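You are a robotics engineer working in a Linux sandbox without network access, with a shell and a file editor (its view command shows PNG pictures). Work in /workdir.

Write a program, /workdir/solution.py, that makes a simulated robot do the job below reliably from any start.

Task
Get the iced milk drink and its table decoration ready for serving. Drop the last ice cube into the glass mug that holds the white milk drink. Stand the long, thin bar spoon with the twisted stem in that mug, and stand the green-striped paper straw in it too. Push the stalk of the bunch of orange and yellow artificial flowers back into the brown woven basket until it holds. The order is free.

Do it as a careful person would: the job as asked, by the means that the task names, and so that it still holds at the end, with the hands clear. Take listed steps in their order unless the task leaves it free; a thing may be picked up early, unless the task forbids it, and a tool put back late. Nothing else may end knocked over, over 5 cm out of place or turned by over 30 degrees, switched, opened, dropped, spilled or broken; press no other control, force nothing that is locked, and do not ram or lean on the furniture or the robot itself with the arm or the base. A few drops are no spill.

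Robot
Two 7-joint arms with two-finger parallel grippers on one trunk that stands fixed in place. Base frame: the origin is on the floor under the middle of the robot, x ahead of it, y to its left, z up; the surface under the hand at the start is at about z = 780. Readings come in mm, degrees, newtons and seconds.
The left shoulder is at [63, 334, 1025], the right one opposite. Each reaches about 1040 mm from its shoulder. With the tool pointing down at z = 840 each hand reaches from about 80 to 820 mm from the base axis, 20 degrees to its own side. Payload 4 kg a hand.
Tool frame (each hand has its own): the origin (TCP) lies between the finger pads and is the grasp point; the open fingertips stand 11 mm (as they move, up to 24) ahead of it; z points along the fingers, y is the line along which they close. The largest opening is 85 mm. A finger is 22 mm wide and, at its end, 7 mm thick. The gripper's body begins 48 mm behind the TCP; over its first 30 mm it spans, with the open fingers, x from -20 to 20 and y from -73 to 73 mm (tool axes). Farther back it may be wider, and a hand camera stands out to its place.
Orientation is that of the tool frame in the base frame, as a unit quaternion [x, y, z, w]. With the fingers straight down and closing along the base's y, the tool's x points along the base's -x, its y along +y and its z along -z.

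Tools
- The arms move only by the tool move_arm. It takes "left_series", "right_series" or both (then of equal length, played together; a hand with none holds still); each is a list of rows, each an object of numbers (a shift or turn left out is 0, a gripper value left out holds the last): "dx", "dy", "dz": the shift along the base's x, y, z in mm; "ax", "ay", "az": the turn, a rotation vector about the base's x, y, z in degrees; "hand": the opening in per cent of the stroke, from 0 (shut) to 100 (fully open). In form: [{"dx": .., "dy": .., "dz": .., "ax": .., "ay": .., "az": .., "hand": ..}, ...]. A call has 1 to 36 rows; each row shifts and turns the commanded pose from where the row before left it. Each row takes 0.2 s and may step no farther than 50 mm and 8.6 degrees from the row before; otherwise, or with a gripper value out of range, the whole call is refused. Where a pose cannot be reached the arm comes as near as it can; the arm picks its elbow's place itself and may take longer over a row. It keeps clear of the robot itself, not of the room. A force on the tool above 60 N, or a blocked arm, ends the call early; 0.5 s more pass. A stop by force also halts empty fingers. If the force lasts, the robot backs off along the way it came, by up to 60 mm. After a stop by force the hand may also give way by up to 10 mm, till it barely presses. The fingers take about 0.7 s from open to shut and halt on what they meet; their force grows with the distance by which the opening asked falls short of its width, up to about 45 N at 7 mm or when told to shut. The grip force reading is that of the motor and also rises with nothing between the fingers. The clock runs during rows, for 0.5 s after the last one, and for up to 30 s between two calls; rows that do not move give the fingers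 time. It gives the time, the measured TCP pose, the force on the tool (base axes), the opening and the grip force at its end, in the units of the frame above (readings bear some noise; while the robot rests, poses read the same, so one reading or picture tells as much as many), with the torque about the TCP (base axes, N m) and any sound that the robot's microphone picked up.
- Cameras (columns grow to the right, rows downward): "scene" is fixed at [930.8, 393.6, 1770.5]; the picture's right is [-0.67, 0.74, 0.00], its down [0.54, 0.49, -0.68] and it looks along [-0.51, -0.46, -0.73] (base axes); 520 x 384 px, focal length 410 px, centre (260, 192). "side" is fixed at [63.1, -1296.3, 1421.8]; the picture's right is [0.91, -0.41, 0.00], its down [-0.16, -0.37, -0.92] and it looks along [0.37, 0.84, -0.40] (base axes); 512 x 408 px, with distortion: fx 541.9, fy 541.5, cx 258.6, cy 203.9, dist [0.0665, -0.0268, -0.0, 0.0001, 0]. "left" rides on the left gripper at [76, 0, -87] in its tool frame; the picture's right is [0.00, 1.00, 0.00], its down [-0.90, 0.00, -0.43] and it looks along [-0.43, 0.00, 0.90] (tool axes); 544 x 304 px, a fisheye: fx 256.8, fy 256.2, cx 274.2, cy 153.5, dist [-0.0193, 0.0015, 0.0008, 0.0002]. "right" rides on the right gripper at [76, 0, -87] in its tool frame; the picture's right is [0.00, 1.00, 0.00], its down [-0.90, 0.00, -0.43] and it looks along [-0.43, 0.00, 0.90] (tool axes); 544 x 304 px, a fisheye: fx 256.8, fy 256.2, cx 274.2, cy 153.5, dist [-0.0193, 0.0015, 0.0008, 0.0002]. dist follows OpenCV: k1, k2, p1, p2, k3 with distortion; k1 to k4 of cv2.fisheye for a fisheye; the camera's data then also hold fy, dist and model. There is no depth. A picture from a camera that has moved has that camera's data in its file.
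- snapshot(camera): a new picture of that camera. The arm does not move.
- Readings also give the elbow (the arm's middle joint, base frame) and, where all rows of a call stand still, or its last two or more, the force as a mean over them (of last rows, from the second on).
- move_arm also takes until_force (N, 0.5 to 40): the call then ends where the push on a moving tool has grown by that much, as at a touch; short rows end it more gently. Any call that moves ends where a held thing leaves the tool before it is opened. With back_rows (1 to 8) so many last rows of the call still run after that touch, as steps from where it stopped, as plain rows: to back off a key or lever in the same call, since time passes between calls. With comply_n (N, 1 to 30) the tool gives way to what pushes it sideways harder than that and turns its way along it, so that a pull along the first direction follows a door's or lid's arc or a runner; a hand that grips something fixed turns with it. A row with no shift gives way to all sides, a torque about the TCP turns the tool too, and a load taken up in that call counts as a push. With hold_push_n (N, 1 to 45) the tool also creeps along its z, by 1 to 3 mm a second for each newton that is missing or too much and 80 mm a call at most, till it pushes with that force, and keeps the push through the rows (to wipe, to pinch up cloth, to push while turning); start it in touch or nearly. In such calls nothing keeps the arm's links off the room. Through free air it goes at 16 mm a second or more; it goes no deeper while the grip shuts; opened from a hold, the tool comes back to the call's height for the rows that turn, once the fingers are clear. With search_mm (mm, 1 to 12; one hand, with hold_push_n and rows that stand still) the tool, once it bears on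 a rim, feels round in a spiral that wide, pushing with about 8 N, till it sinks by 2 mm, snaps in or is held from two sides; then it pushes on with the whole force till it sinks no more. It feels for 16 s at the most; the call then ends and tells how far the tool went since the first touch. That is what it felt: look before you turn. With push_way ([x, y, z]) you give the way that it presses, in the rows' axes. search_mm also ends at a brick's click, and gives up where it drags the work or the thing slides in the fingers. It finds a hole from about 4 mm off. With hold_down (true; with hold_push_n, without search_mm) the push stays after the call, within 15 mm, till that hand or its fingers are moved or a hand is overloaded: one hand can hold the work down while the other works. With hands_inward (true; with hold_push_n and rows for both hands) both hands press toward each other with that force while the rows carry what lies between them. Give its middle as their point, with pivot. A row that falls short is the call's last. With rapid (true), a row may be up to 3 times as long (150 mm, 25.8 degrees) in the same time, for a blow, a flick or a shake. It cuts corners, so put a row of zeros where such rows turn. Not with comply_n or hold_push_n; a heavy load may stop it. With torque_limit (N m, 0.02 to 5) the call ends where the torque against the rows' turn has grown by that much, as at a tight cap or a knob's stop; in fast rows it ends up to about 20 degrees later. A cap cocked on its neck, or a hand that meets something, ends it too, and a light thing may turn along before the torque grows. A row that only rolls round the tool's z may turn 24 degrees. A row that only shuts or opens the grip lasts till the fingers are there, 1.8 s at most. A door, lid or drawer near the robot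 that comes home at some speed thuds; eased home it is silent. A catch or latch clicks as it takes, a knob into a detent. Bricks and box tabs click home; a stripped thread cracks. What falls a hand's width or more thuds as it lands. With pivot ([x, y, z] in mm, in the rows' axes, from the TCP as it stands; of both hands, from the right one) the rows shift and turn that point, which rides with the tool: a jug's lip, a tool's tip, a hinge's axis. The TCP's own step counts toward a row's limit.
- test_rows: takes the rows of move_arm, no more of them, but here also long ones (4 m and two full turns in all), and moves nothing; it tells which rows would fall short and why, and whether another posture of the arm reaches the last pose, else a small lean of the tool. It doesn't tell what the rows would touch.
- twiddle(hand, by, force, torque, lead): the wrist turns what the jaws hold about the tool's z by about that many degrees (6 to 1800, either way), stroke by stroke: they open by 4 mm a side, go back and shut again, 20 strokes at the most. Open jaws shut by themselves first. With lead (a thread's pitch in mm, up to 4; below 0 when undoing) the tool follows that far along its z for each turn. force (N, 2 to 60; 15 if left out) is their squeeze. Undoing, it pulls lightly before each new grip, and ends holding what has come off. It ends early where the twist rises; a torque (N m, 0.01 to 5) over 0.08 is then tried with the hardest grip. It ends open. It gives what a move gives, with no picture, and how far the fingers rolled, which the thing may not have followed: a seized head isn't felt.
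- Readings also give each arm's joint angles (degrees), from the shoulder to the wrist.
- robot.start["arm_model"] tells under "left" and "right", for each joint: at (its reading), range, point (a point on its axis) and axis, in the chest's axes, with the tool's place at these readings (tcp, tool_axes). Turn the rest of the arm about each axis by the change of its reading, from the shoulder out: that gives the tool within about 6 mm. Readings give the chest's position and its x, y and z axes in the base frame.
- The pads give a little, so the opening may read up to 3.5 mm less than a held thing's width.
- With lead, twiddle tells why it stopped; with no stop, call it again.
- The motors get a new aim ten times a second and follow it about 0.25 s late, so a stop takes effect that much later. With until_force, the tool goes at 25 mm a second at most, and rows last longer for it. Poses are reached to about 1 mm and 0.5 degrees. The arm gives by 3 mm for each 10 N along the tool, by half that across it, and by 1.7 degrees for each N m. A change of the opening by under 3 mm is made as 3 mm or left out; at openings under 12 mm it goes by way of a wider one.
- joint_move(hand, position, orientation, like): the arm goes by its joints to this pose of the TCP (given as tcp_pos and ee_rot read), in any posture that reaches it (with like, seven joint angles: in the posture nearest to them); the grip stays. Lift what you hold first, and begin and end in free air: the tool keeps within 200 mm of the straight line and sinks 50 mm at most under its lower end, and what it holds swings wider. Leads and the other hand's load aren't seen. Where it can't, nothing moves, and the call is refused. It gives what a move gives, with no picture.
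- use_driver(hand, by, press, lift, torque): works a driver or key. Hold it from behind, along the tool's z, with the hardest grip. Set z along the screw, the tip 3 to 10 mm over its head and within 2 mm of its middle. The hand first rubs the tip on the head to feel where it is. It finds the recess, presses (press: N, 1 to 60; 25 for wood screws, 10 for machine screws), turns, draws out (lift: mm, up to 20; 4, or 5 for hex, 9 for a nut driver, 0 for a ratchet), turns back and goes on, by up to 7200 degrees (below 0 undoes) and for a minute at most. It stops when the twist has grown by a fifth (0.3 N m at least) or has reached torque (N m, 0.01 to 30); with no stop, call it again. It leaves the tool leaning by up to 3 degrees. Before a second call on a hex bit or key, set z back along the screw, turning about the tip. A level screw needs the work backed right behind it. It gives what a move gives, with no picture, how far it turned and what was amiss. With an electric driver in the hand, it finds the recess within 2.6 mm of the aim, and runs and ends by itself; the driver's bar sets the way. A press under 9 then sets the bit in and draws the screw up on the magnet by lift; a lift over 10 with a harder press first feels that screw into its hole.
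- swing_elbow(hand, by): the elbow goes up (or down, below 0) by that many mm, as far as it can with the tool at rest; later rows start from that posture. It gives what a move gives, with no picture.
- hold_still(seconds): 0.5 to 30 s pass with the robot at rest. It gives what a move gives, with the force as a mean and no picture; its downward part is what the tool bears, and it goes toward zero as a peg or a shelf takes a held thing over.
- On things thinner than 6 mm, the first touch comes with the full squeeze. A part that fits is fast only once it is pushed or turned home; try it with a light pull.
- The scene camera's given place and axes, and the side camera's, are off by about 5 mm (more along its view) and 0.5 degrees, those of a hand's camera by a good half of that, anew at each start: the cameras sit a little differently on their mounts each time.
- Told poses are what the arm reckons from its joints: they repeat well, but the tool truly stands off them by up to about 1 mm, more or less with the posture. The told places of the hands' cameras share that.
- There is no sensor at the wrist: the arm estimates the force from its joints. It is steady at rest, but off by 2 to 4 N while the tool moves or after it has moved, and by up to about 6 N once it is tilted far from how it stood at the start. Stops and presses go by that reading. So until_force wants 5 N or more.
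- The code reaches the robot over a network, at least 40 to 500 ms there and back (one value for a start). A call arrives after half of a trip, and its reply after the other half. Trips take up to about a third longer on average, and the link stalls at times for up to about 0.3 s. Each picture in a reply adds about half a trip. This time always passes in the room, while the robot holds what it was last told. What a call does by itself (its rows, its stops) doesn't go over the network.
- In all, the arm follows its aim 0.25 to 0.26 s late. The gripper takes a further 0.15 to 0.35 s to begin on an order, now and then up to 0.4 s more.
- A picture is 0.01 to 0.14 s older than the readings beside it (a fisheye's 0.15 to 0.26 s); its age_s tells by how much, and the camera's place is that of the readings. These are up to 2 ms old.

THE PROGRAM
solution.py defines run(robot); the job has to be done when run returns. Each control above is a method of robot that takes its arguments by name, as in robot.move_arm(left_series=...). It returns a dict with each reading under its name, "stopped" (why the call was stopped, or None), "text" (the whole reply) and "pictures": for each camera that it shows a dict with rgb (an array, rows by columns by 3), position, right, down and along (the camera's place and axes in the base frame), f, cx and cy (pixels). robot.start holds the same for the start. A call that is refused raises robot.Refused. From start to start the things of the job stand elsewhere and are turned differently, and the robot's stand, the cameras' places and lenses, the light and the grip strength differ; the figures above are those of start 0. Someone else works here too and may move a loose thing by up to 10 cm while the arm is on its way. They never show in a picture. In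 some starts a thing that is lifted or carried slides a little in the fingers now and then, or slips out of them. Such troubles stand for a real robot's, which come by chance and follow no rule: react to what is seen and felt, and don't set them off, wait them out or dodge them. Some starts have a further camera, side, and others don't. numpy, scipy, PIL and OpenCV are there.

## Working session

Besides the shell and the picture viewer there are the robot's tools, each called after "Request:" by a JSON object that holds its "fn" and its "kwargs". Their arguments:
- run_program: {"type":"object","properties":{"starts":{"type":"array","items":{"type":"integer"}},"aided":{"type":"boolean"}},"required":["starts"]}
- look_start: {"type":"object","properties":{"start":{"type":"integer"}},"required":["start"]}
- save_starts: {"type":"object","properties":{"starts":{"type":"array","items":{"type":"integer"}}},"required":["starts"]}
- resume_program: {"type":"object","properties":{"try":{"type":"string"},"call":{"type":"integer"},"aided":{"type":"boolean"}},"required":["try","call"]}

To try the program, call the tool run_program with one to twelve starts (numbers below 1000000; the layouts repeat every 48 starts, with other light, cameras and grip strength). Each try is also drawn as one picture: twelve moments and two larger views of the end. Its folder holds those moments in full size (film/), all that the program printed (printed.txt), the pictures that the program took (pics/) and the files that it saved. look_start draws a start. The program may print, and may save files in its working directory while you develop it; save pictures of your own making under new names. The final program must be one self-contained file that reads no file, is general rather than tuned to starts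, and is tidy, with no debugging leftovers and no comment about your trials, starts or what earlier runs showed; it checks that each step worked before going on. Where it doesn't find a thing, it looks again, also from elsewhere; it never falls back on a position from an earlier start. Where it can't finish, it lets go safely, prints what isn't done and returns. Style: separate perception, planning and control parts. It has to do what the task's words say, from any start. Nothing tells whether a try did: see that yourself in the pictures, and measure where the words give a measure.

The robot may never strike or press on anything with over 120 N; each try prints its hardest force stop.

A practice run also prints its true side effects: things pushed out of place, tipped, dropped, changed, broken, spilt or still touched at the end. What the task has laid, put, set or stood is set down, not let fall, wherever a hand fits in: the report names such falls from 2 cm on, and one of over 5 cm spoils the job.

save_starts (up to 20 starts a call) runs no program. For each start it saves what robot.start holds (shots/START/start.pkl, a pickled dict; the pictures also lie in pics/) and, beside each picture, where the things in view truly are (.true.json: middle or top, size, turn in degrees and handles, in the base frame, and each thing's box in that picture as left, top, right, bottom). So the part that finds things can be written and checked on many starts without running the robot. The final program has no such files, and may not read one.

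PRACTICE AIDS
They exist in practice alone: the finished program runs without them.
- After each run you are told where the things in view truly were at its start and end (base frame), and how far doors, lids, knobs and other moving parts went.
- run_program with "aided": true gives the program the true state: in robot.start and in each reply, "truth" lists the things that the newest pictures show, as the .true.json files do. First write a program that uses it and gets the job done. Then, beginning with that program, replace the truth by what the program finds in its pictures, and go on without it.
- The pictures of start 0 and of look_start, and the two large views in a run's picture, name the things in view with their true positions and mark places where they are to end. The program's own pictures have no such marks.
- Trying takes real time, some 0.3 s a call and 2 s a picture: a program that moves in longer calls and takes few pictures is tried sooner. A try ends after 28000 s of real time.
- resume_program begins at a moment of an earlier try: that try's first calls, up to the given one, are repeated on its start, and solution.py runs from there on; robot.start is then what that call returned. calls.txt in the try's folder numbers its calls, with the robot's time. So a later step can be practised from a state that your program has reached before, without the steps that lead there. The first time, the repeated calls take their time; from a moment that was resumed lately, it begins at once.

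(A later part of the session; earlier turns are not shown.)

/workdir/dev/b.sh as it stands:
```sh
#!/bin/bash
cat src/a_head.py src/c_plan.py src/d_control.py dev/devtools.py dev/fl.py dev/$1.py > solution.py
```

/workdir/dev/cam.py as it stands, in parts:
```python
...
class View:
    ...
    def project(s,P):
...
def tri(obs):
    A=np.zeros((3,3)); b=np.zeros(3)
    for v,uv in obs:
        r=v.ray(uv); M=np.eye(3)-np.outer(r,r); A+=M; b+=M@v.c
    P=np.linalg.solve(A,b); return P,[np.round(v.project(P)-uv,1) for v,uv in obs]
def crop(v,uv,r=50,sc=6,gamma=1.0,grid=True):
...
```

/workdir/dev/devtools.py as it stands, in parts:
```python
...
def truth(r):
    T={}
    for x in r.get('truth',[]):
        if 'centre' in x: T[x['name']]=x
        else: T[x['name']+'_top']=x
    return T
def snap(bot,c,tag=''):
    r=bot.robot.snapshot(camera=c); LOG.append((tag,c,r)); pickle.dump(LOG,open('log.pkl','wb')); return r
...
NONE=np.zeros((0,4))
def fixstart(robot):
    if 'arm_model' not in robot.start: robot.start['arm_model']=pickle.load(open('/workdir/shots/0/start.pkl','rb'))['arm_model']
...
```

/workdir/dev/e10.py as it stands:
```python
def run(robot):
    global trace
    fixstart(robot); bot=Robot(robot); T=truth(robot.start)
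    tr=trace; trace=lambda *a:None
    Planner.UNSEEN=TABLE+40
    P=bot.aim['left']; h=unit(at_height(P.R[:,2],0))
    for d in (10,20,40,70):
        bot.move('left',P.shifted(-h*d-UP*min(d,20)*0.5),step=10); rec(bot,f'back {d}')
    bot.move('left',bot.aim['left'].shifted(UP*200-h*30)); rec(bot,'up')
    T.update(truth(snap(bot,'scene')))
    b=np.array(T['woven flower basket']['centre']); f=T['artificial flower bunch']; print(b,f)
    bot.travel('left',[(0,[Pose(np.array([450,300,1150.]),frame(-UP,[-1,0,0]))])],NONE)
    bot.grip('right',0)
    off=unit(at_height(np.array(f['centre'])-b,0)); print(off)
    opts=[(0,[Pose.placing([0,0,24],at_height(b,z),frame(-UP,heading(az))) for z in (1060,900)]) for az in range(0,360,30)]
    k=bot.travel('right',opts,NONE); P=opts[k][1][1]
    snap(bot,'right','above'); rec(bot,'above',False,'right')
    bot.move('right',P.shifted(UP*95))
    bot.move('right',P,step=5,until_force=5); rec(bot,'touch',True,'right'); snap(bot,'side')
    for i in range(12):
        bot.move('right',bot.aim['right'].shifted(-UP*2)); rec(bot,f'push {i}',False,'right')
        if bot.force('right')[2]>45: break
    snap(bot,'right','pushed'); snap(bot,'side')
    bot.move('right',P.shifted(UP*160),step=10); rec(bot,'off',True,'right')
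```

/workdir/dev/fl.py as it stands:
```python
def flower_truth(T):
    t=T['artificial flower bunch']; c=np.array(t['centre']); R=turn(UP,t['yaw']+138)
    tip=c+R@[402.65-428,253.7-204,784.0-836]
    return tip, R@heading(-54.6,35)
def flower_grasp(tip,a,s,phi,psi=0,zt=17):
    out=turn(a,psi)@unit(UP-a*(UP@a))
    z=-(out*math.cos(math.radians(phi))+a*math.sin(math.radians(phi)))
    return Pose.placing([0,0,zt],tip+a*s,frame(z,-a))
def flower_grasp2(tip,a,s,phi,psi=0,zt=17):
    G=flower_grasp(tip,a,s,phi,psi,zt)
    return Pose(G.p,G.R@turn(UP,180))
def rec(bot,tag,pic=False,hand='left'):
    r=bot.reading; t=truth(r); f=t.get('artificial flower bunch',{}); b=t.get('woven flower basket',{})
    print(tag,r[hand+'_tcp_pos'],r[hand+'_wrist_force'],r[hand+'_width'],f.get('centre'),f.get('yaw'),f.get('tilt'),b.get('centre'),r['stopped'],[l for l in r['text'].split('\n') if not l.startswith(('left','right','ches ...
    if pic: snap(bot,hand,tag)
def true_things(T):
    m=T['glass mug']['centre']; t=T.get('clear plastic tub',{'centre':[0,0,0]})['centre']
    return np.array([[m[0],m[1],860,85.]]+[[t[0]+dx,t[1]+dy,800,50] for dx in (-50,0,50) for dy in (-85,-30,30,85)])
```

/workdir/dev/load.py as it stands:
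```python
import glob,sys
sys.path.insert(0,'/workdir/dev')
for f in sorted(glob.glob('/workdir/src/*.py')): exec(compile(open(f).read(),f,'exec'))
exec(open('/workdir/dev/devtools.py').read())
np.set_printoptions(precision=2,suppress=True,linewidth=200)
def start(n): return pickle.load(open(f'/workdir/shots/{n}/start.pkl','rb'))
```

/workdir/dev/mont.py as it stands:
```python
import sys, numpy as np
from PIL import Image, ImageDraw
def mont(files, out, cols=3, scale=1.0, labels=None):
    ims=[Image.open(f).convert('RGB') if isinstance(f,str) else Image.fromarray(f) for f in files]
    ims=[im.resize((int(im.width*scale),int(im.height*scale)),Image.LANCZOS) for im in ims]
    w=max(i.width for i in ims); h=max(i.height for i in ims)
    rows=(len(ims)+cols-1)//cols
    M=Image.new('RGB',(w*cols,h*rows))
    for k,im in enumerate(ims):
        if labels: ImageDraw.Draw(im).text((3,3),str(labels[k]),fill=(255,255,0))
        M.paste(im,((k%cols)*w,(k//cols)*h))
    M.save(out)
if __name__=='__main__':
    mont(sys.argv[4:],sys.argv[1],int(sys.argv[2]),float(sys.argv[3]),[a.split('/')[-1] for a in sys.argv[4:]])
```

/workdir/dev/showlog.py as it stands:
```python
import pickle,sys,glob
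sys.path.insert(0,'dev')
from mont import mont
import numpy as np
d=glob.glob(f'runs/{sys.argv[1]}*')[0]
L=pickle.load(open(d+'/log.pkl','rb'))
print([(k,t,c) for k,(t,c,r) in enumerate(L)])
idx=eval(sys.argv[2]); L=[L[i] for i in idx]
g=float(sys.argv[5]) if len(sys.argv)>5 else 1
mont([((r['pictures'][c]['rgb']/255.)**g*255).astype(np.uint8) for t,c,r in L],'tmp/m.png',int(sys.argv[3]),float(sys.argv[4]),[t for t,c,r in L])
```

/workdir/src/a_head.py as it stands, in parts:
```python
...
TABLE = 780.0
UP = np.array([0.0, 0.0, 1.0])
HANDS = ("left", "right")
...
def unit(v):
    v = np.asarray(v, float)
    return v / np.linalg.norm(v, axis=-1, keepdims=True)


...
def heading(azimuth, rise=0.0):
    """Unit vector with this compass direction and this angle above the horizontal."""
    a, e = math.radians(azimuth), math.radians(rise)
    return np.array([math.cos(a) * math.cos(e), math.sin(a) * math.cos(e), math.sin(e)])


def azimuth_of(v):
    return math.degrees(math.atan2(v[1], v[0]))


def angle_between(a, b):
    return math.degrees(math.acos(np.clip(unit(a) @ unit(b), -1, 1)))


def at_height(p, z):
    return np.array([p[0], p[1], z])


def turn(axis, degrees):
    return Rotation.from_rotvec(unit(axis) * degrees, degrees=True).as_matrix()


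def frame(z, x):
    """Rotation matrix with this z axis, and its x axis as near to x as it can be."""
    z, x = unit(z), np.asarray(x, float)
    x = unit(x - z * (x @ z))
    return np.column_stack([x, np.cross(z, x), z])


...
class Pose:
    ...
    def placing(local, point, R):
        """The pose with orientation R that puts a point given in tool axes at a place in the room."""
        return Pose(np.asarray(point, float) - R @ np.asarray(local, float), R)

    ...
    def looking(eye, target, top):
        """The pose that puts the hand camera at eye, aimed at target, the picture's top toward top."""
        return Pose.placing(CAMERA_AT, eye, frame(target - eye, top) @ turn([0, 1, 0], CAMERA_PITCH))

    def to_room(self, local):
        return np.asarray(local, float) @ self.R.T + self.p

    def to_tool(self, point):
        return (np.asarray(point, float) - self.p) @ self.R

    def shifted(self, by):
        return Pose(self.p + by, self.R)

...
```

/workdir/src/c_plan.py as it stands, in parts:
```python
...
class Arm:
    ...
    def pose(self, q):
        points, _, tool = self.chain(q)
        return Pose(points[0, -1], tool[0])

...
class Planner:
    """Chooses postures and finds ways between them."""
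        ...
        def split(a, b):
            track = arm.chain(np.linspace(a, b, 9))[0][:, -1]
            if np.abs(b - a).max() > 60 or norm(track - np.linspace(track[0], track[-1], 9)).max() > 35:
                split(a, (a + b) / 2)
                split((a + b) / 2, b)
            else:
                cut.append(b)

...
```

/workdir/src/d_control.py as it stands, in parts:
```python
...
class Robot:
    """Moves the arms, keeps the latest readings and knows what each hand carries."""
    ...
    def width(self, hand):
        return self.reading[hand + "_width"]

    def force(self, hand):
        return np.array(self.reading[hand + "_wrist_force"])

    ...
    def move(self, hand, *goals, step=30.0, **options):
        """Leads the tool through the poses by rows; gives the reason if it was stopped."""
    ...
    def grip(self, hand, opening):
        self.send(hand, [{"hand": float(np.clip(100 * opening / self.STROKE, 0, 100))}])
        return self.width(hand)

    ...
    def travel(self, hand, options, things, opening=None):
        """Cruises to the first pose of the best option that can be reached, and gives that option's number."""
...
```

View /workdir/tmp/m.png

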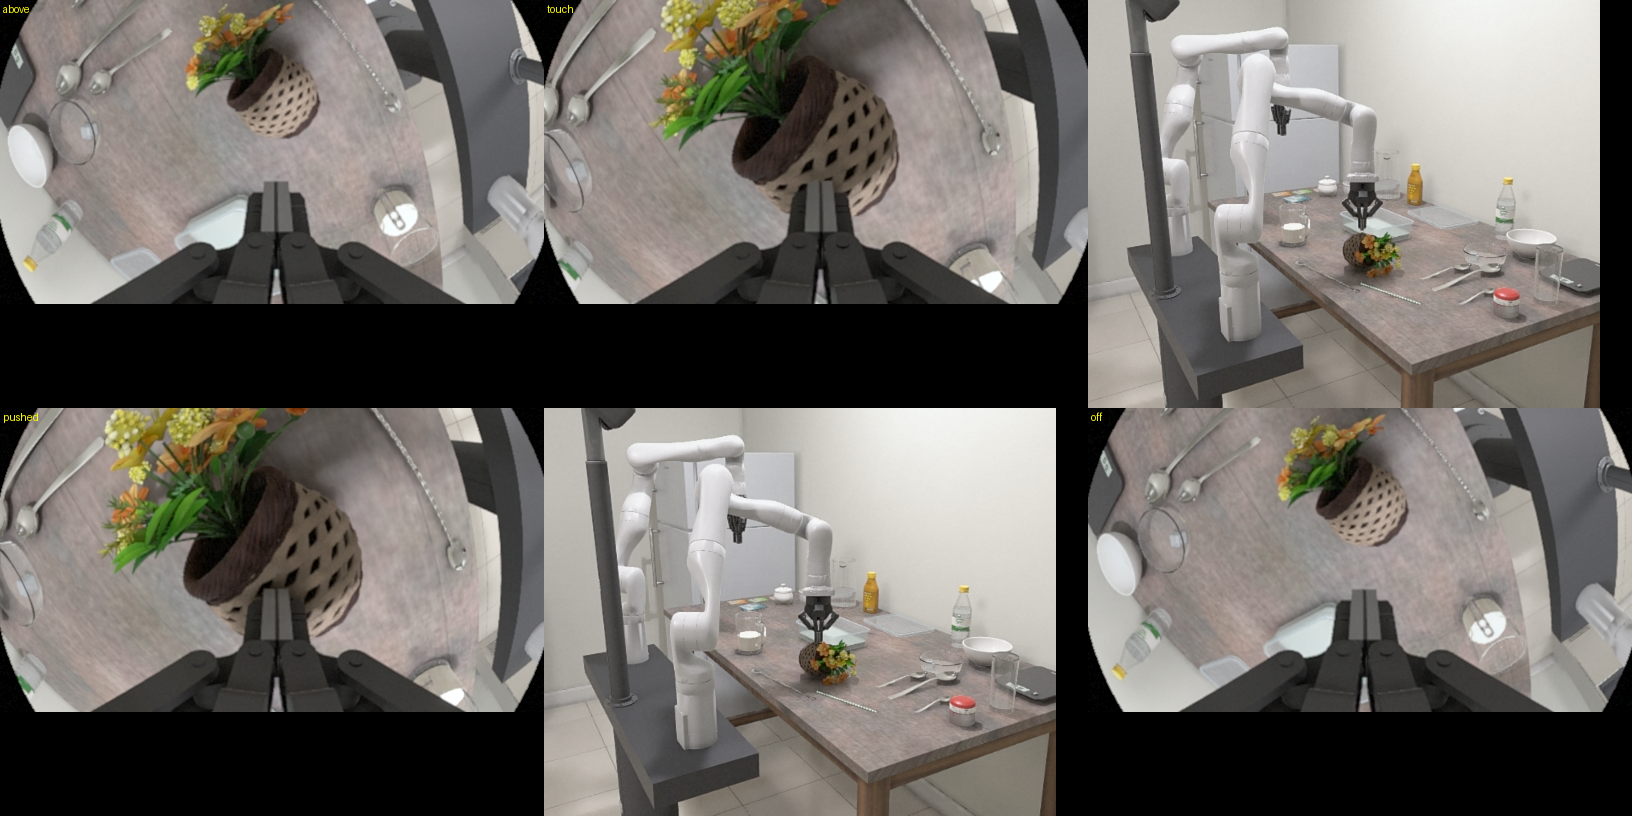

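```bash
cd /workdir && python - <<'EOF'
s=open('dev/e10.py').read()
s=s.replace("""    for d in (10,20,40,70):
        bot.move('left',P.shifted(-h*d-UP*min(d,20)*0.5),step=10); rec(bot,f'back {d}')
""","""    bot.move('left',P.shifted(-h*50),step=10); rec(bot,'back',True)
""").replace("UP*200-h*30","UP*200")
open('dev/e10.py','w').write(s)
EOF
dev/b.sh e10
```

```text
(no output)
```

Request:
{"fn": "resume_program", "kwargs": {"try": "022_start1", "call": 52, "aided": true}}

```text
start 1: the program ran to its end; ended at 125 s after 32 calls; force stops 0; side effects: flower basket was pushed out of place; picture: runs/023_start1/film.png
truly, at the start (base frame, mm): ice cube middle [822.0, -324.0, 796.0], turned 143.0 degrees; glass mug middle [404.0, 84.0, 846.0], turned -79.0 degrees; bar spoon middle [357.0, -211.0, 784.0], turned 102.0 degrees; glass mug top [399.0, 107.0, 791.0], turned -79.0 degrees; paper straw middle [450.0, -405.0, 783.0], turned -70.0 degrees; woven flower basket middle [570.0, -158.0, 826.0], turned 78.0 degrees; artificial flower bunch middle [478.0, 254.0, 836.0], turned -138.0 degrees; clear plastic tub middle [700.0, 50.0, 812.0], turned -88.0 degrees; coconut jelly middle [699.0, 50.0, 790.0]
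truly, at the end (base frame, mm): ice cube middle [822.0, -324.0, 796.0], turned 143.0 degrees; glass mug middle [404.0, 84.0, 846.0], turned -79.0 degrees; bar spoon middle [357.0, -211.0, 784.0], turned 102.0 degrees; glass mug top [399.0, 107.0, 791.0], turned -79.0 degrees; paper straw middle [450.0, -405.0, 783.0], turned -70.0 degrees; woven flower basket middle [517.0, -139.0, 826.0], turned 38.0 degrees; artificial flower bunch middle [505.0, -149.0, 877.0], turned -80.0 degrees; clear plastic tub middle [700.0, 50.0, 812.0], turned -88.0 degrees; coconut jelly middle [699.0, 50.0, 790.0]; spoon middle [670.0, -370.0, 789.0], turned -4.0 degrees
back [374.1, -87.2, 890.2] [-1.1, 0.8, 1.2] 21.8 [505.0, -149.0, 878.0] -80.0 0 [517.0, -139.0, 826.0] None []
up [373.6, -87.3, 1090.7] [0.3, 1.5, 0.8] 21.8 [505.0, -149.0, 878.0] -80.0 0 [517.0, -139.0, 826.0] None []
[ 517. -139.  826.] {'name': 'artificial flower bunch', 'centre': [505.0, -149.0, 878.0], 'size': [133.0, 173.0, 150.0], 'yaw': -80.0, 'tilt': 0, 'foot_top_z': [804.0, 953.0]}
[-0.76822128 -0.6401844   0.        ]
above [516.7, -139.4, 1083.6] [-0.4, -0.2, 0.2] 0.0 [505.0, -149.0, 878.0] -80.0 0 [517.0, -139.0, 826.0] None []
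touch [517.8, -139.6, 964.8] [0.3, -0.8, 1.0] 0.0 [505.0, -149.0, 878.0] -80.0 0 [517.0, -139.0, 826.0] stopped in row 13 (right hand): the force on the tool changed by as much as was asked; the commanded pose now lies on the row's line, as far along as the tool got ["stopped in row 13 (right hand): the force on the tool changed by as much as was asked; the commanded pose now lies on the row's line, as far along as the tool got"]
push 0 [517.5, -139.4, 964.7] [0.7, -1.6, 3.5] 0.0 [505.0, -148.0, 878.0] -80.0 0 [517.0, -139.0, 826.0] None []
push 1 [517.5, -139.4, 964.6] [0.3, -1.7, 7.1] 0.0 [505.0, -148.0, 878.0] -80.0 0 [517.0, -139.0, 826.0] None []
push 2 [517.7, -139.3, 964.5] [0.0, -1.7, 10.8] 0.0 [505.0, -148.0, 878.0] -80.0 0 [517.0, -139.0, 826.0] None []
push 3 [517.7, -139.5, 964.4] [0.4, -0.4, 13.9] 0.0 [505.0, -148.0, 878.0] -80.0 0 [517.0, -139.0, 826.0] None []
push 4 [517.9, -139.2, 964.2] [-0.8, -1.4, 17.4] 0.0 [505.0, -148.0, 878.0] -80.0 0 [517.0, -139.0, 826.0] None []
push 5 [518.2, -139.4, 964.1] [-0.8, -0.7, 21.2] 0.0 [506.0, -148.0, 878.0] -80.0 0 [517.0, -139.0, 826.0] None []
push 6 [518.6, -139.3, 963.9] [-1.2, 0.1, 22.3] 0.0 [506.0, -148.0, 878.0] -80.0 0 [517.0, -139.0, 826.0] None []
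push 7 [519.2, -138.9, 962.5] [-0.7, 0.3, 23.9] 0.0 [506.0, -148.0, 876.0] -80.0 1 [517.0, -139.0, 826.0] None ['heard: snap']
push 8 [519.0, -139.0, 962.4] [-0.1, -0.1, 26.8] 0.0 [506.0, -148.0, 876.0] -80.0 1 [517.0, -139.0, 826.0] None []
push 9 [519.1, -139.0, 962.3] [-1.7, -0.3, 32.1] 0.0 [506.0, -148.0, 876.0] -80.0 1 [517.0, -139.0, 826.0] None []
push 10 [519.1, -139.0, 962.3] [-2.1, -0.4, 34.0] 0.0 [506.0, -148.0, 876.0] -80.0 1 [517.0, -139.0, 826.0] None []
push 11 [519.1, -139.0, 962.2] [-2.8, -0.6, 37.7] 0.0 [506.0, -148.0, 876.0] -80.0 1 [517.0, -139.0, 826.0] None []
off [515.3, -139.0, 1083.4] [1.1, -1.1, -0.8] 0.0 [505.0, -149.0, 877.0] -80.0 0 [517.0, -139.0, 826.0] None []
```

```bash
cd /workdir && rm -f tmp/m.png && python dev/showlog.py 023 "[0,2,3,4,5,7]" 3 1 0.7; head -5 runs/023*/printed.txt; tail -30 runs/023*/calls.txt | tr '\n' ';'
```

```text
[(0, 'back', 'left'), (1, '', 'scene'), (2, 'above', 'right'), (3, 'touch', 'right'), (4, '', 'side'), (5, 'pushed', 'right'), (6, '', 'side'), (7, 'off', 'right')]
back [374.1, -87.2, 890.2] [-1.1, 0.8, 1.2] 21.8 [505.0, -149.0, 878.0] -80.0 0 [517.0, -139.0, 826.0] None []
up [373.6, -87.3, 1090.7] [0.3, 1.5, 0.8] 21.8 [505.0, -149.0, 878.0] -80.0 0 [517.0, -139.0, 826.0] None []
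[ 517. -139.  826.] {'name': 'artificial flower bunch', 'centre': [505.0, -149.0, 878.0], 'size': [133.0, 173.0, 150.0], 'yaw': -80.0, 'tilt': 0, 'foot_top_z': [804.0, 953.0]}
[-0.76822128 -0.6401844   0.        ]
above [516.7, -139.4, 1083.6] [-0.4, -0.2, 0.2] 0.0 [505.0, -149.0, 878.0] -80.0 0 [517.0, -139.0, 826.0] None []
55 91.1 s move_arm;56 91.2 s snapshot;57 93.3 s joint_move;58 95.1 s joint_move;59 98.0 s joint_move;60 100.4 s move_arm;61 102.1 s joint_move;62 103.9 s joint_move;63 106.3 s joint_move;64 106.4 s snapshot;65 107.8 s move_arm;66 111.0 s move_arm;67 111.1 s snapshot;68 111.3 s snapshot;69 112.2 s move_arm;70 113.0 s move_arm;71 113.8 s move_arm;72 114.6 s move_arm;73 115.4 s move_arm;74 116.2 s move_arm;75 117.0 s move_arm;76 117.9 s move_arm;77 118.7 s move_arm;78 119.6 s move_arm;79 120.4 s move_arm;80 121.2 s move_arm;81 121.4 s snapshot;82 121.5 s snapshot;83 125.2 s move_arm;84 125.4 s snapshot;
```

View /workdir/tmp/m.png

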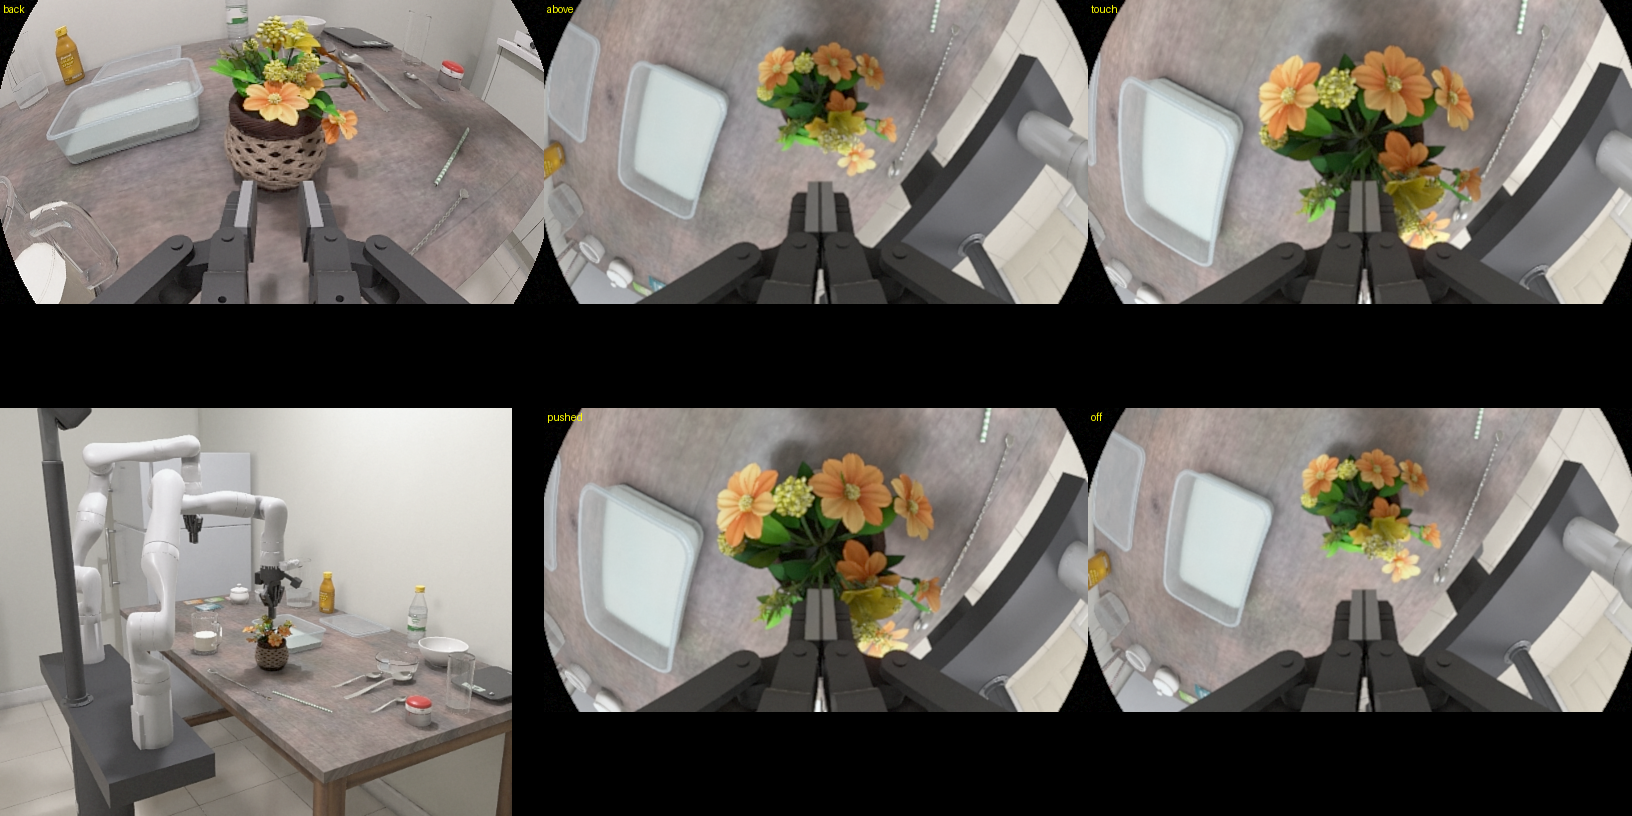

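```bash
cd /workdir && cat > dev/e11.py <<'EOF'
def run(robot):
    global trace
    fixstart(robot); bot=Robot(robot); T=truth(robot.start)
    tr=trace; trace=lambda *a:None
    Planner.UNSEEN=TABLE+40
    things=true_things(T); res=[]
    home={'left':Pose(np.array([400,450,1150.]),frame(-UP,[-1,0,0])),'right':Pose(np.array([400,-500,1150.]),frame(-UP,[-1,0,0]))}
    for h in HANDS: bot.travel(h,[(0,[home[h]])],NONE); bot.grip(h,20)
    def st():
        t=truth(bot.reading); f=t['artificial flower bunch']; b=t['woven flower basket']
        return (*f['centre'],f['yaw'],f['tilt'],*b['centre'])
    for psi in (-40,-60,-75,-90,-105,-120,-140,-160):
      o=f'psi {psi}: '
      for phi in (25,45,65):
        T.update(truth(bot.reading))
        b=at_height(T['woven flower basket']['centre'],842); hd=T['artificial flower bunch']['yaw']+256+psi
        out=heading(hd,phi); G=Pose.placing([0,0,19],b+UP*{25:30,45:18,65:14}[phi],frame(-out,UP))
        poses=[G.shifted(out*140+UP*110),G.shifted(out*140),G]
        try: bot.travel('left',[(0,poses)],np.vstack([things,[[*b[:2],900,60]]])[:-1])
        except Trouble: o+=f' phi {phi} no way;'; continue
        bot.move('left',poses[1]); first=st()
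        for t in range(136,-1,-4):
            bot.move('left',G.shifted(out*t))
            if st()!=first: break
        P=bot.pose('left'); res.append((psi,phi,t,b,hd,P.p,P.R))
        o+=f' phi {phi} t {t} {np.subtract(st(),first).astype(int).tolist()};'
        bot.move('left',poses[1],poses[0])
      print(o)
    pickle.dump(res,open('res.pkl','wb'))
EOF
dev/b.sh e11
```

```text
(no output)
```

Request:
{"fn": "resume_program", "kwargs": {"try": "023_start1", "call": 84, "aided": true}}

```text
start 1: the program ran to its end; ended at 398 s after 250 calls; force stops 0; side effects: flower basket was pushed out of place; picture: runs/024_start1/film.png
truly, at the start (base frame, mm): ice cube middle [822.0, -324.0, 796.0], turned 143.0 degrees; glass mug middle [404.0, 84.0, 846.0], turned -79.0 degrees; bar spoon middle [357.0, -211.0, 784.0], turned 102.0 degrees; glass mug top [399.0, 107.0, 791.0], turned -79.0 degrees; paper straw middle [450.0, -405.0, 783.0], turned -70.0 degrees; woven flower basket middle [570.0, -158.0, 826.0], turned 78.0 degrees; artificial flower bunch middle [478.0, 254.0, 836.0], turned -138.0 degrees; clear plastic tub middle [700.0, 50.0, 812.0], turned -88.0 degrees; coconut jelly middle [699.0, 50.0, 790.0]
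truly, at the end (base frame, mm): ice cube middle [822.0, -324.0, 796.0], turned 143.0 degrees; glass mug middle [404.0, 84.0, 846.0], turned -79.0 degrees; bar spoon middle [357.0, -211.0, 784.0], turned 102.0 degrees; glass mug top [399.0, 107.0, 791.0], turned -79.0 degrees; paper straw middle [450.0, -405.0, 783.0], turned -70.0 degrees; woven flower basket middle [520.0, -141.0, 826.0], turned 35.0 degrees; artificial flower bunch middle [507.0, -151.0, 877.0], turned -83.0 degrees; clear plastic tub middle [700.0, 50.0, 812.0], turned -88.0 degrees; coconut jelly middle [699.0, 50.0, 790.0]; dial middle [640.0, -640.0, 828.0], turned to 0.0 degrees (shut 0.0, open 355.0); kitchen timer middle [640.0, -640.0, 797.0], turned -90.0 degrees
truly, parts that move: dial turns from 0 (shut) to 355 (open) degrees: 0 at the start, 0 to 0 on the way, 0 at the end
psi -40:  phi 25 no way; phi 45 t 84 [1, 0, 0, 0, 0, 1, 0, 0]; phi 65 t 96 [0, 0, 0, 0, 0, 0, 0, 1];
psi -60:  phi 25 no way; phi 45 t 60 [1, -1, 0, -1, 0, 1, -1, 0]; phi 65 t 76 [0, 0, 0, 0, 0, 0, -1, 0];
psi -75:  phi 25 no way; phi 45 t 68 [0, 0, 0, -2, 0, 1, 0, 0]; phi 65 t 72 [1, 0, 0, -2, 0, 1, 0, 0];
psi -90:  phi 25 t 64 [0, 0, 0, 0, 0, 0, 0, 1]; phi 45 t 76 [0, -1, 0, 0, 0, 0, 0, 0]; phi 65 t 76 [0, 0, 0, 0, 0, 0, 0, 1];
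psi -105:  phi 25 t 64 [0, 0, 0, -1, 0, 1, -1, 0]; phi 45 t 72 [0, -1, 0, 0, 0, 0, 0, 0]; phi 65 t 60 [-1, 0, 0, 2, 0, -1, 0, 0];
psi -120:  phi 25 no way; phi 45 no way; phi 65 no way;
psi -140:  phi 25 no way; phi 45 no way; phi 65 no way;
psi -160:  phi 25 no way; phi 45 no way; phi 65 no way;
```

```bash
cd /workdir && cat > dev/fl.py <<'EOF'
FC=np.array([11.2,10.8,75.])   # box centre in (u,v,s) from the tip
def flower_rest(T):
    """tip and (u,v,s) axes of the lying bunch"""
    t=T['artificial flower bunch']; c=np.array(t['centre']); best=None
    for up in np.arange(-180,180,1.):
        a=heading(0,90-t['tilt']); u0=unit(UP-a*(UP@a)); u=turn(a,-up)@u0; F=np.column_stack([u,np.cross(a,u),a])
        x=turn(a,102.5)@u; y=np.cross(a,x); ext=(133*abs(x[2])+173*abs(y[2])+150*a[2])/2
        e=abs(784+(F@FC)[2]-c[2])+0.3*abs(ext-(t['foot_top_z'][1]-c[2]))
        if best is None or e<best[0]: best=(e,up,turn(UP,t['yaw']-azimuth_of(x))@F)
    e,up,F=best
    return Pose(c-F@FC,F),up
def flower_expect(F):
    x=F.R@turn(UP,102.5)[:,0]
    return F.to_room(FC).round(0),round(azimuth_of(x)),round(angle_between(F.R[:,2],UP))
def rec(bot,tag,pic=False,hand='left'):
    r=bot.reading; t=truth(r); f=t.get('artificial flower bunch',{}); b=t.get('woven flower basket',{})
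    print(tag,r[hand+'_tcp_pos'],r[hand+'_wrist_force'],r[hand+'_width'],f.get('centre'),f.get('yaw'),f.get('tilt'),b.get('centre'),(r['stopped'] or '')[:50],[l for l in r['text'].split('\n') if not l.startswith(('left','right','chest','clock','stopped'))])
    if pic: snap(bot,hand,tag)
def true_things(T):
    m=T['glass mug']['centre']; t=T.get('clear plastic tub',{'centre':[0,0,0]})['centre']
    return np.array([[m[0],m[1],860,85.]]+[[t[0]+dx,t[1]+dy,800,50] for dx in (-50,0,50) for dy in (-85,-30,30,85)])
EOF
cat > dev/e12.py <<'EOF'
def run(robot):
    global trace
    fixstart(robot); bot=Robot(robot); T=truth(robot.start)
    tr=trace; trace=lambda *a:None
    F,up=flower_rest(T); print(up,F.p,flower_expect(F),T['artificial flower bunch'])
    t=F.to_room([10,0,105]); az=azimuth_of(F.R[:,2])
    for daz,el in ((0,85),(0,55),(0,30),(60,50),(-60,50),(120,55),(-120,60),(180,50)):
        d=heading(az+daz,el)
        try: bot.travel('left',[(abs(r)/9,[Pose.looking(t+d*270,t,turn(d,r)@heading(az+daz,el+90))]) for r in range(-180,180,30)],NONE)
        except Trouble: print('no view',daz,el); continue
        snap(bot,'left',f'{daz} {el}')
    pickle.dump((F.p,F.R),open('F.pkl','wb'))
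EOF
dev/b.sh e12; python dev/mock.py 1;  python dev/mock.py 13; python dev/mock.py 18
```

```text
4.0 [453.03669506 303.57208928 783.2124885 ] (array([478., 254., 836.]), -138, 55) {'name': 'artificial flower bunch', 'centre': [478.0, 254.0, 836.0], 'size': [133.0, 173.0, 150.0], 'yaw': -138.0, 'tilt': 55, 'foot_top_z': [715.0, 957.0], 'box': [281, 286, 344, 345]}
no view 0 30
-55.0 [435.2426334  312.50938027 783.96639737] (array([423., 249., 825.]), -123, 55) {'name': 'artificial flower bunch', 'centre': [423.0, 249.0, 825.0], 'size': [133.0, 173.0, 150.0], 'yaw': -123.0, 'tilt': 55, 'foot_top_z': [704.0, 945.0], 'box': [305, 278, 370, 339]}
no view 0 30
-55.0 [502.08492844 318.4186191  783.96639737] (array([479., 258., 825.]), -133, 55) {'name': 'artificial flower bunch', 'centre': [479.0, 258.0, 825.0], 'size': [133.0, 173.0, 150.0], 'yaw': -133.0, 'tilt': 55, 'foot_top_z': [704.0, 945.0], 'box': [243, 293, 329, 376]}
no view 0 30
```

Request:
{"fn": "run_program", "kwargs": {"starts": [1,13], "aided": true}}

```text
start 1: the program ran to its end; ended at 41 s after 23 calls; force stops 0; side effects: none; picture: runs/025_start1/film.png
truly, at the start (base frame, mm): ice cube middle [822.0, -324.0, 796.0], turned 143.0 degrees; glass mug middle [404.0, 84.0, 846.0], turned -79.0 degrees; bar spoon middle [357.0, -211.0, 784.0], turned 102.0 degrees; glass mug top [399.0, 107.0, 791.0], turned -79.0 degrees; paper straw middle [450.0, -405.0, 783.0], turned -70.0 degrees; woven flower basket middle [570.0, -158.0, 826.0], turned 78.0 degrees; artificial flower bunch middle [478.0, 254.0, 836.0], turned -138.0 degrees; clear plastic tub middle [700.0, 50.0, 812.0], turned -88.0 degrees; coconut jelly middle [699.0, 50.0, 790.0]
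truly, at the end (base frame, mm): ice cube middle [822.0, -324.0, 796.0], turned 143.0 degrees; glass mug middle [404.0, 84.0, 846.0], turned -79.0 degrees; bar spoon middle [357.0, -211.0, 784.0], turned 102.0 degrees; glass mug top [399.0, 107.0, 791.0], turned -79.0 degrees; paper straw middle [450.0, -405.0, 783.0], turned -70.0 degrees; woven flower basket middle [570.0, -158.0, 826.0], turned 78.0 degrees; artificial flower bunch middle [478.0, 254.0, 836.0], turned -138.0 degrees; clear plastic tub middle [700.0, 50.0, 812.0], turned -88.0 degrees; milk powder sachet middle [640.0, 620.0, 786.0], turned -82.0 degrees; coconut jelly middle [699.0, 50.0, 790.0]; milk powder sachet tear strip middle [697.0, 628.0, 784.0], turned -82.0 degrees
4.0 [453.03669506 303.57208928 783.2124885 ] (array([478., 254., 836.]), -138, 55) {'name': 'artificial flower bunch', 'centre': [478.0, 254.0, 836.0], 'size': [133.0, 173.0, 150.0], 'yaw': -138.0, 'tilt': 55, 'foot_top_z': [715.0, 957.0]}
no view 0 30

start 13: the program ran to its end; ended at 39 s after 20 calls; force stops 0; side effects: none; picture: runs/025_start13/film.png
truly, at the start (base frame, mm): ice cube middle [822.0, -324.0, 796.0], turned 143.0 degrees; glass mug middle [507.0, 111.0, 846.0], turned -47.0 degrees; bar spoon middle [398.0, -320.0, 784.0], turned 112.0 degrees; glass mug top [491.0, 128.0, 791.0], turned -47.0 degrees; paper straw middle [505.0, -308.0, 783.0], turned -105.0 degrees; woven flower basket middle [763.0, -166.0, 826.0], turned 78.0 degrees; artificial flower bunch middle [423.0, 249.0, 825.0], turned -123.0 degrees
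truly, at the end (base frame, mm): ice cube middle [822.0, -324.0, 796.0], turned 143.0 degrees; glass mug middle [507.0, 111.0, 846.0], turned -47.0 degrees; bar spoon middle [398.0, -320.0, 784.0], turned 112.0 degrees; glass mug top [491.0, 128.0, 791.0], turned -47.0 degrees; paper straw middle [505.0, -308.0, 783.0], turned -105.0 degrees; woven flower basket middle [763.0, -166.0, 826.0], turned 78.0 degrees; artificial flower bunch middle [423.0, 249.0, 825.0], turned -123.0 degrees; clear plastic tub middle [700.0, 50.0, 812.0], turned -88.0 degrees; milk powder sachet middle [640.0, 620.0, 786.0], turned -82.0 degrees; coconut jelly middle [699.0, 50.0, 790.0]
-55.0 [435.2426334  312.50938027 783.96639737] (array([423., 249., 825.]), -123, 55) {'name': 'artificial flower bunch', 'centre': [423.0, 249.0, 825.0], 'size': [133.0, 173.0, 150.0], 'yaw': -123.0, 'tilt': 55, 'foot_top_z': [704.0, 945.0]}
no view 0 30
```

```bash
cd /workdir && cat > dev/t6.py <<'EOF'
exec(open('dev/load.py').read())
from cam import *; from mont import mont
ims=[];lab=[]
for d in sorted(glob.glob('runs/025*')):
    L=pickle.load(open(d+'/log.pkl','rb')); F=Pose(*pickle.load(open(d+'/F.pkl','rb')))
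    for t,c,r in L:
        v=View(r['pictures'][c]); c0=v.project(F.to_room([10,0,90])); v.rgb=v.rgb.copy()
        im=crop(v,c0,105,2,0.8,False); o=np.array([int(c0[0]-105),int(c0[1]-105)])
        q=lambda P:tuple(((v.project(F.to_room(P))-o+.5)*2).astype(int))
        cv2.circle(im,q([0,0,0]),3,(255,0,0),-1); cv2.circle(im,q([0,0,150]),3,(0,0,255),-1); cv2.circle(im,q([25,0,135]),4,(255,0,255),-1)
        ims.append(im); lab.append(d[-7:]+' '+t)
mont(ims,'tmp/m.png',4,1,lab)
EOF
rm -f tmp/m.png; python dev/t6.py
```

```text
(no output)
```

View /workdir/tmp/m.png

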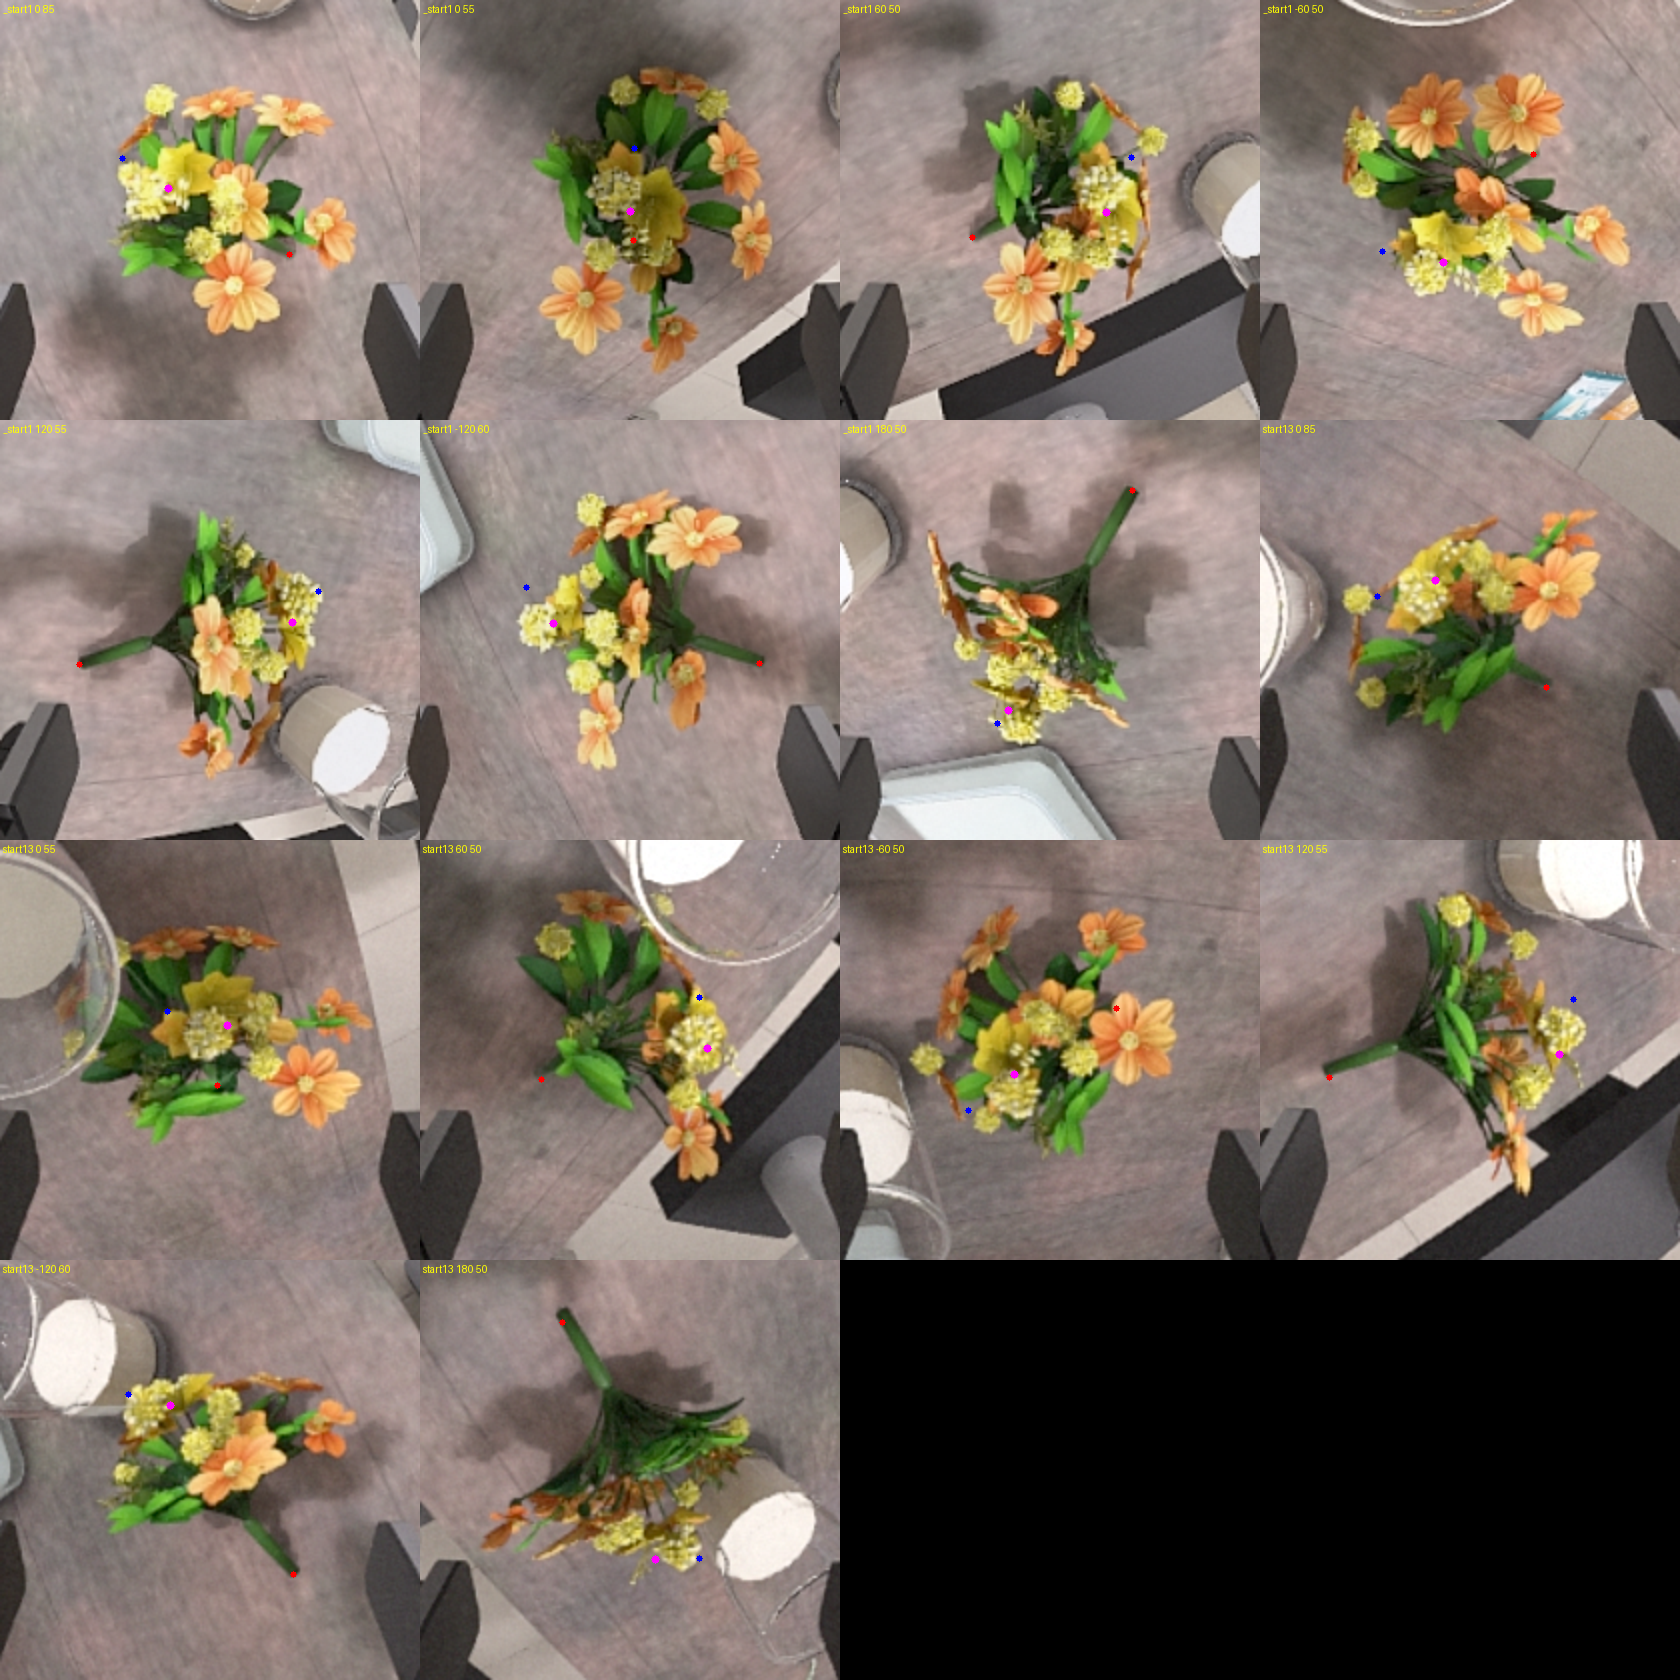

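```bash
cd /workdir && cat > dev/t7.py <<'EOF'
exec(open('dev/load.py').read())
from cam import *
d='runs/025_start1'; L=pickle.load(open(d+'/log.pkl','rb')); F=Pose(*pickle.load(open(d+'/F.pkl','rb')))
def T(pts):
    obs=[]
    for k,(x,y) in pts.items():
        t,c,r=L[k]; v=View(r['pictures'][c]); c0=v.project(F.to_room([10,0,90])); o=np.array([int(c0[0]-105),int(c0[1]-105)])
        obs.append((v,o+np.array([x%420,y%420])/2-.5))
    P,e=tri(obs); print(F.to_tool(P),np.abs(e).max())
T({0:(143,198),1:(615,192),2:(1098,185),3:(1425,272),4:(300,595),5:(540,627)})
T({0:(234,287),1:(585,302),2:(1024,285),3:(1530,299)})
T({0:(160,100),1:(713,102),2:(1152,140),5:(591,510)})
T({0:(203,244),1:(600,255),3:(1493,283),5:(583,676)})
EOF
python dev/t7.py
cat > dev/e13.py <<'EOF'
def run(robot):
    global trace
    fixstart(robot); bot=Robot(robot); T=truth(robot.start)
    tr=trace; trace=lambda *a:None
    def dev(Fl):
        P=bot.pose('left'); F=Pose(P.to_room(Fl.p),P.R@Fl.R); c,yaw,tilt=flower_expect(F); t=truth(bot.reading).get('artificial flower bunch')
        if t is None: return '[unseen]'
        return f"[{np.subtract(t['centre'],c).astype(int).tolist()} y{(t['yaw']-yaw+180)%360-180:.0f} t{t['tilt']-tilt} w{bot.width('left')}]"
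    for (u,v,s),lean,roll,zt,op in TESTS:
        T.update(truth(snap(bot,'scene'))); F,up=flower_rest(T); a=F.R[:,2]; h=unit(at_height(a,0))
        z=-(UP*math.cos(math.radians(lean))+h*math.sin(math.radians(lean)))
        G=Pose.placing([0,0,zt],F.to_room([u,v,s]),frame(z,h)@turn(UP,roll))
        bot.grip('left',op)
        bot.travel('left',[(0,[G.shifted(-z*130),G])],NONE)
        bot.move('left',G,step=15)
        Fl=Pose(G.to_tool(F.p),G.R.T@F.R); o=f'up {up} {u,v,s} lean {lean} roll {roll} zt {zt}: at'+dev(Fl)
        bot.grip('left',0); o+=' shut'+dev(Fl); snap(bot,'left',str((u,v,s)))
        bot.move('left',G.shifted(UP*30),step=10); o+=' up'+dev(Fl)
        if bot.width('left')>2:
            Rn=turn(np.cross(a,UP),55)@G.R; Q=Pose.placing(Fl.p,at_height(F.to_room([0,0,100]),800),Rn)
            bot.move('left',G.shifted(UP*80),Q,step=20); o+=' upright'+dev(Fl)
            bot.move('left',Q.shifted(-UP*40),step=5,until_force=6); o+=f' poke{bot.force("left")[2]}'+dev(Fl)
            bot.move('left',bot.aim['left'].shifted(-UP*5)); o+=f' press{bot.force("left")[2]}'+dev(Fl)
            bot.move('left',Q,G.shifted(UP*80),G.shifted(UP*15),step=20)
        bot.move('left',G.shifted(UP*1),step=5,until_force=5)
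        bot.grip('left',op); bot.move('left',G.shifted(-z*130),step=20)
        print(o)
TESTS=[((18,-12,136),0,0,5,60),((18,-12,136),0,0,-5,80),((20,0,130),0,0,0,80),((18,-12,136),30,0,5,60),((18,-12,136),55,0,0,60),((18,-12,136),55,90,0,60)]
EOF
dev/b.sh e13
```

```text
[ 17.32  -9.27 139.55] 2.4
[ 62.88 -20.43 104.16] 1.7
[-42.16  38.2  126.68] 0.9
[ 42.63 -13.48 114.83] 1.3
```

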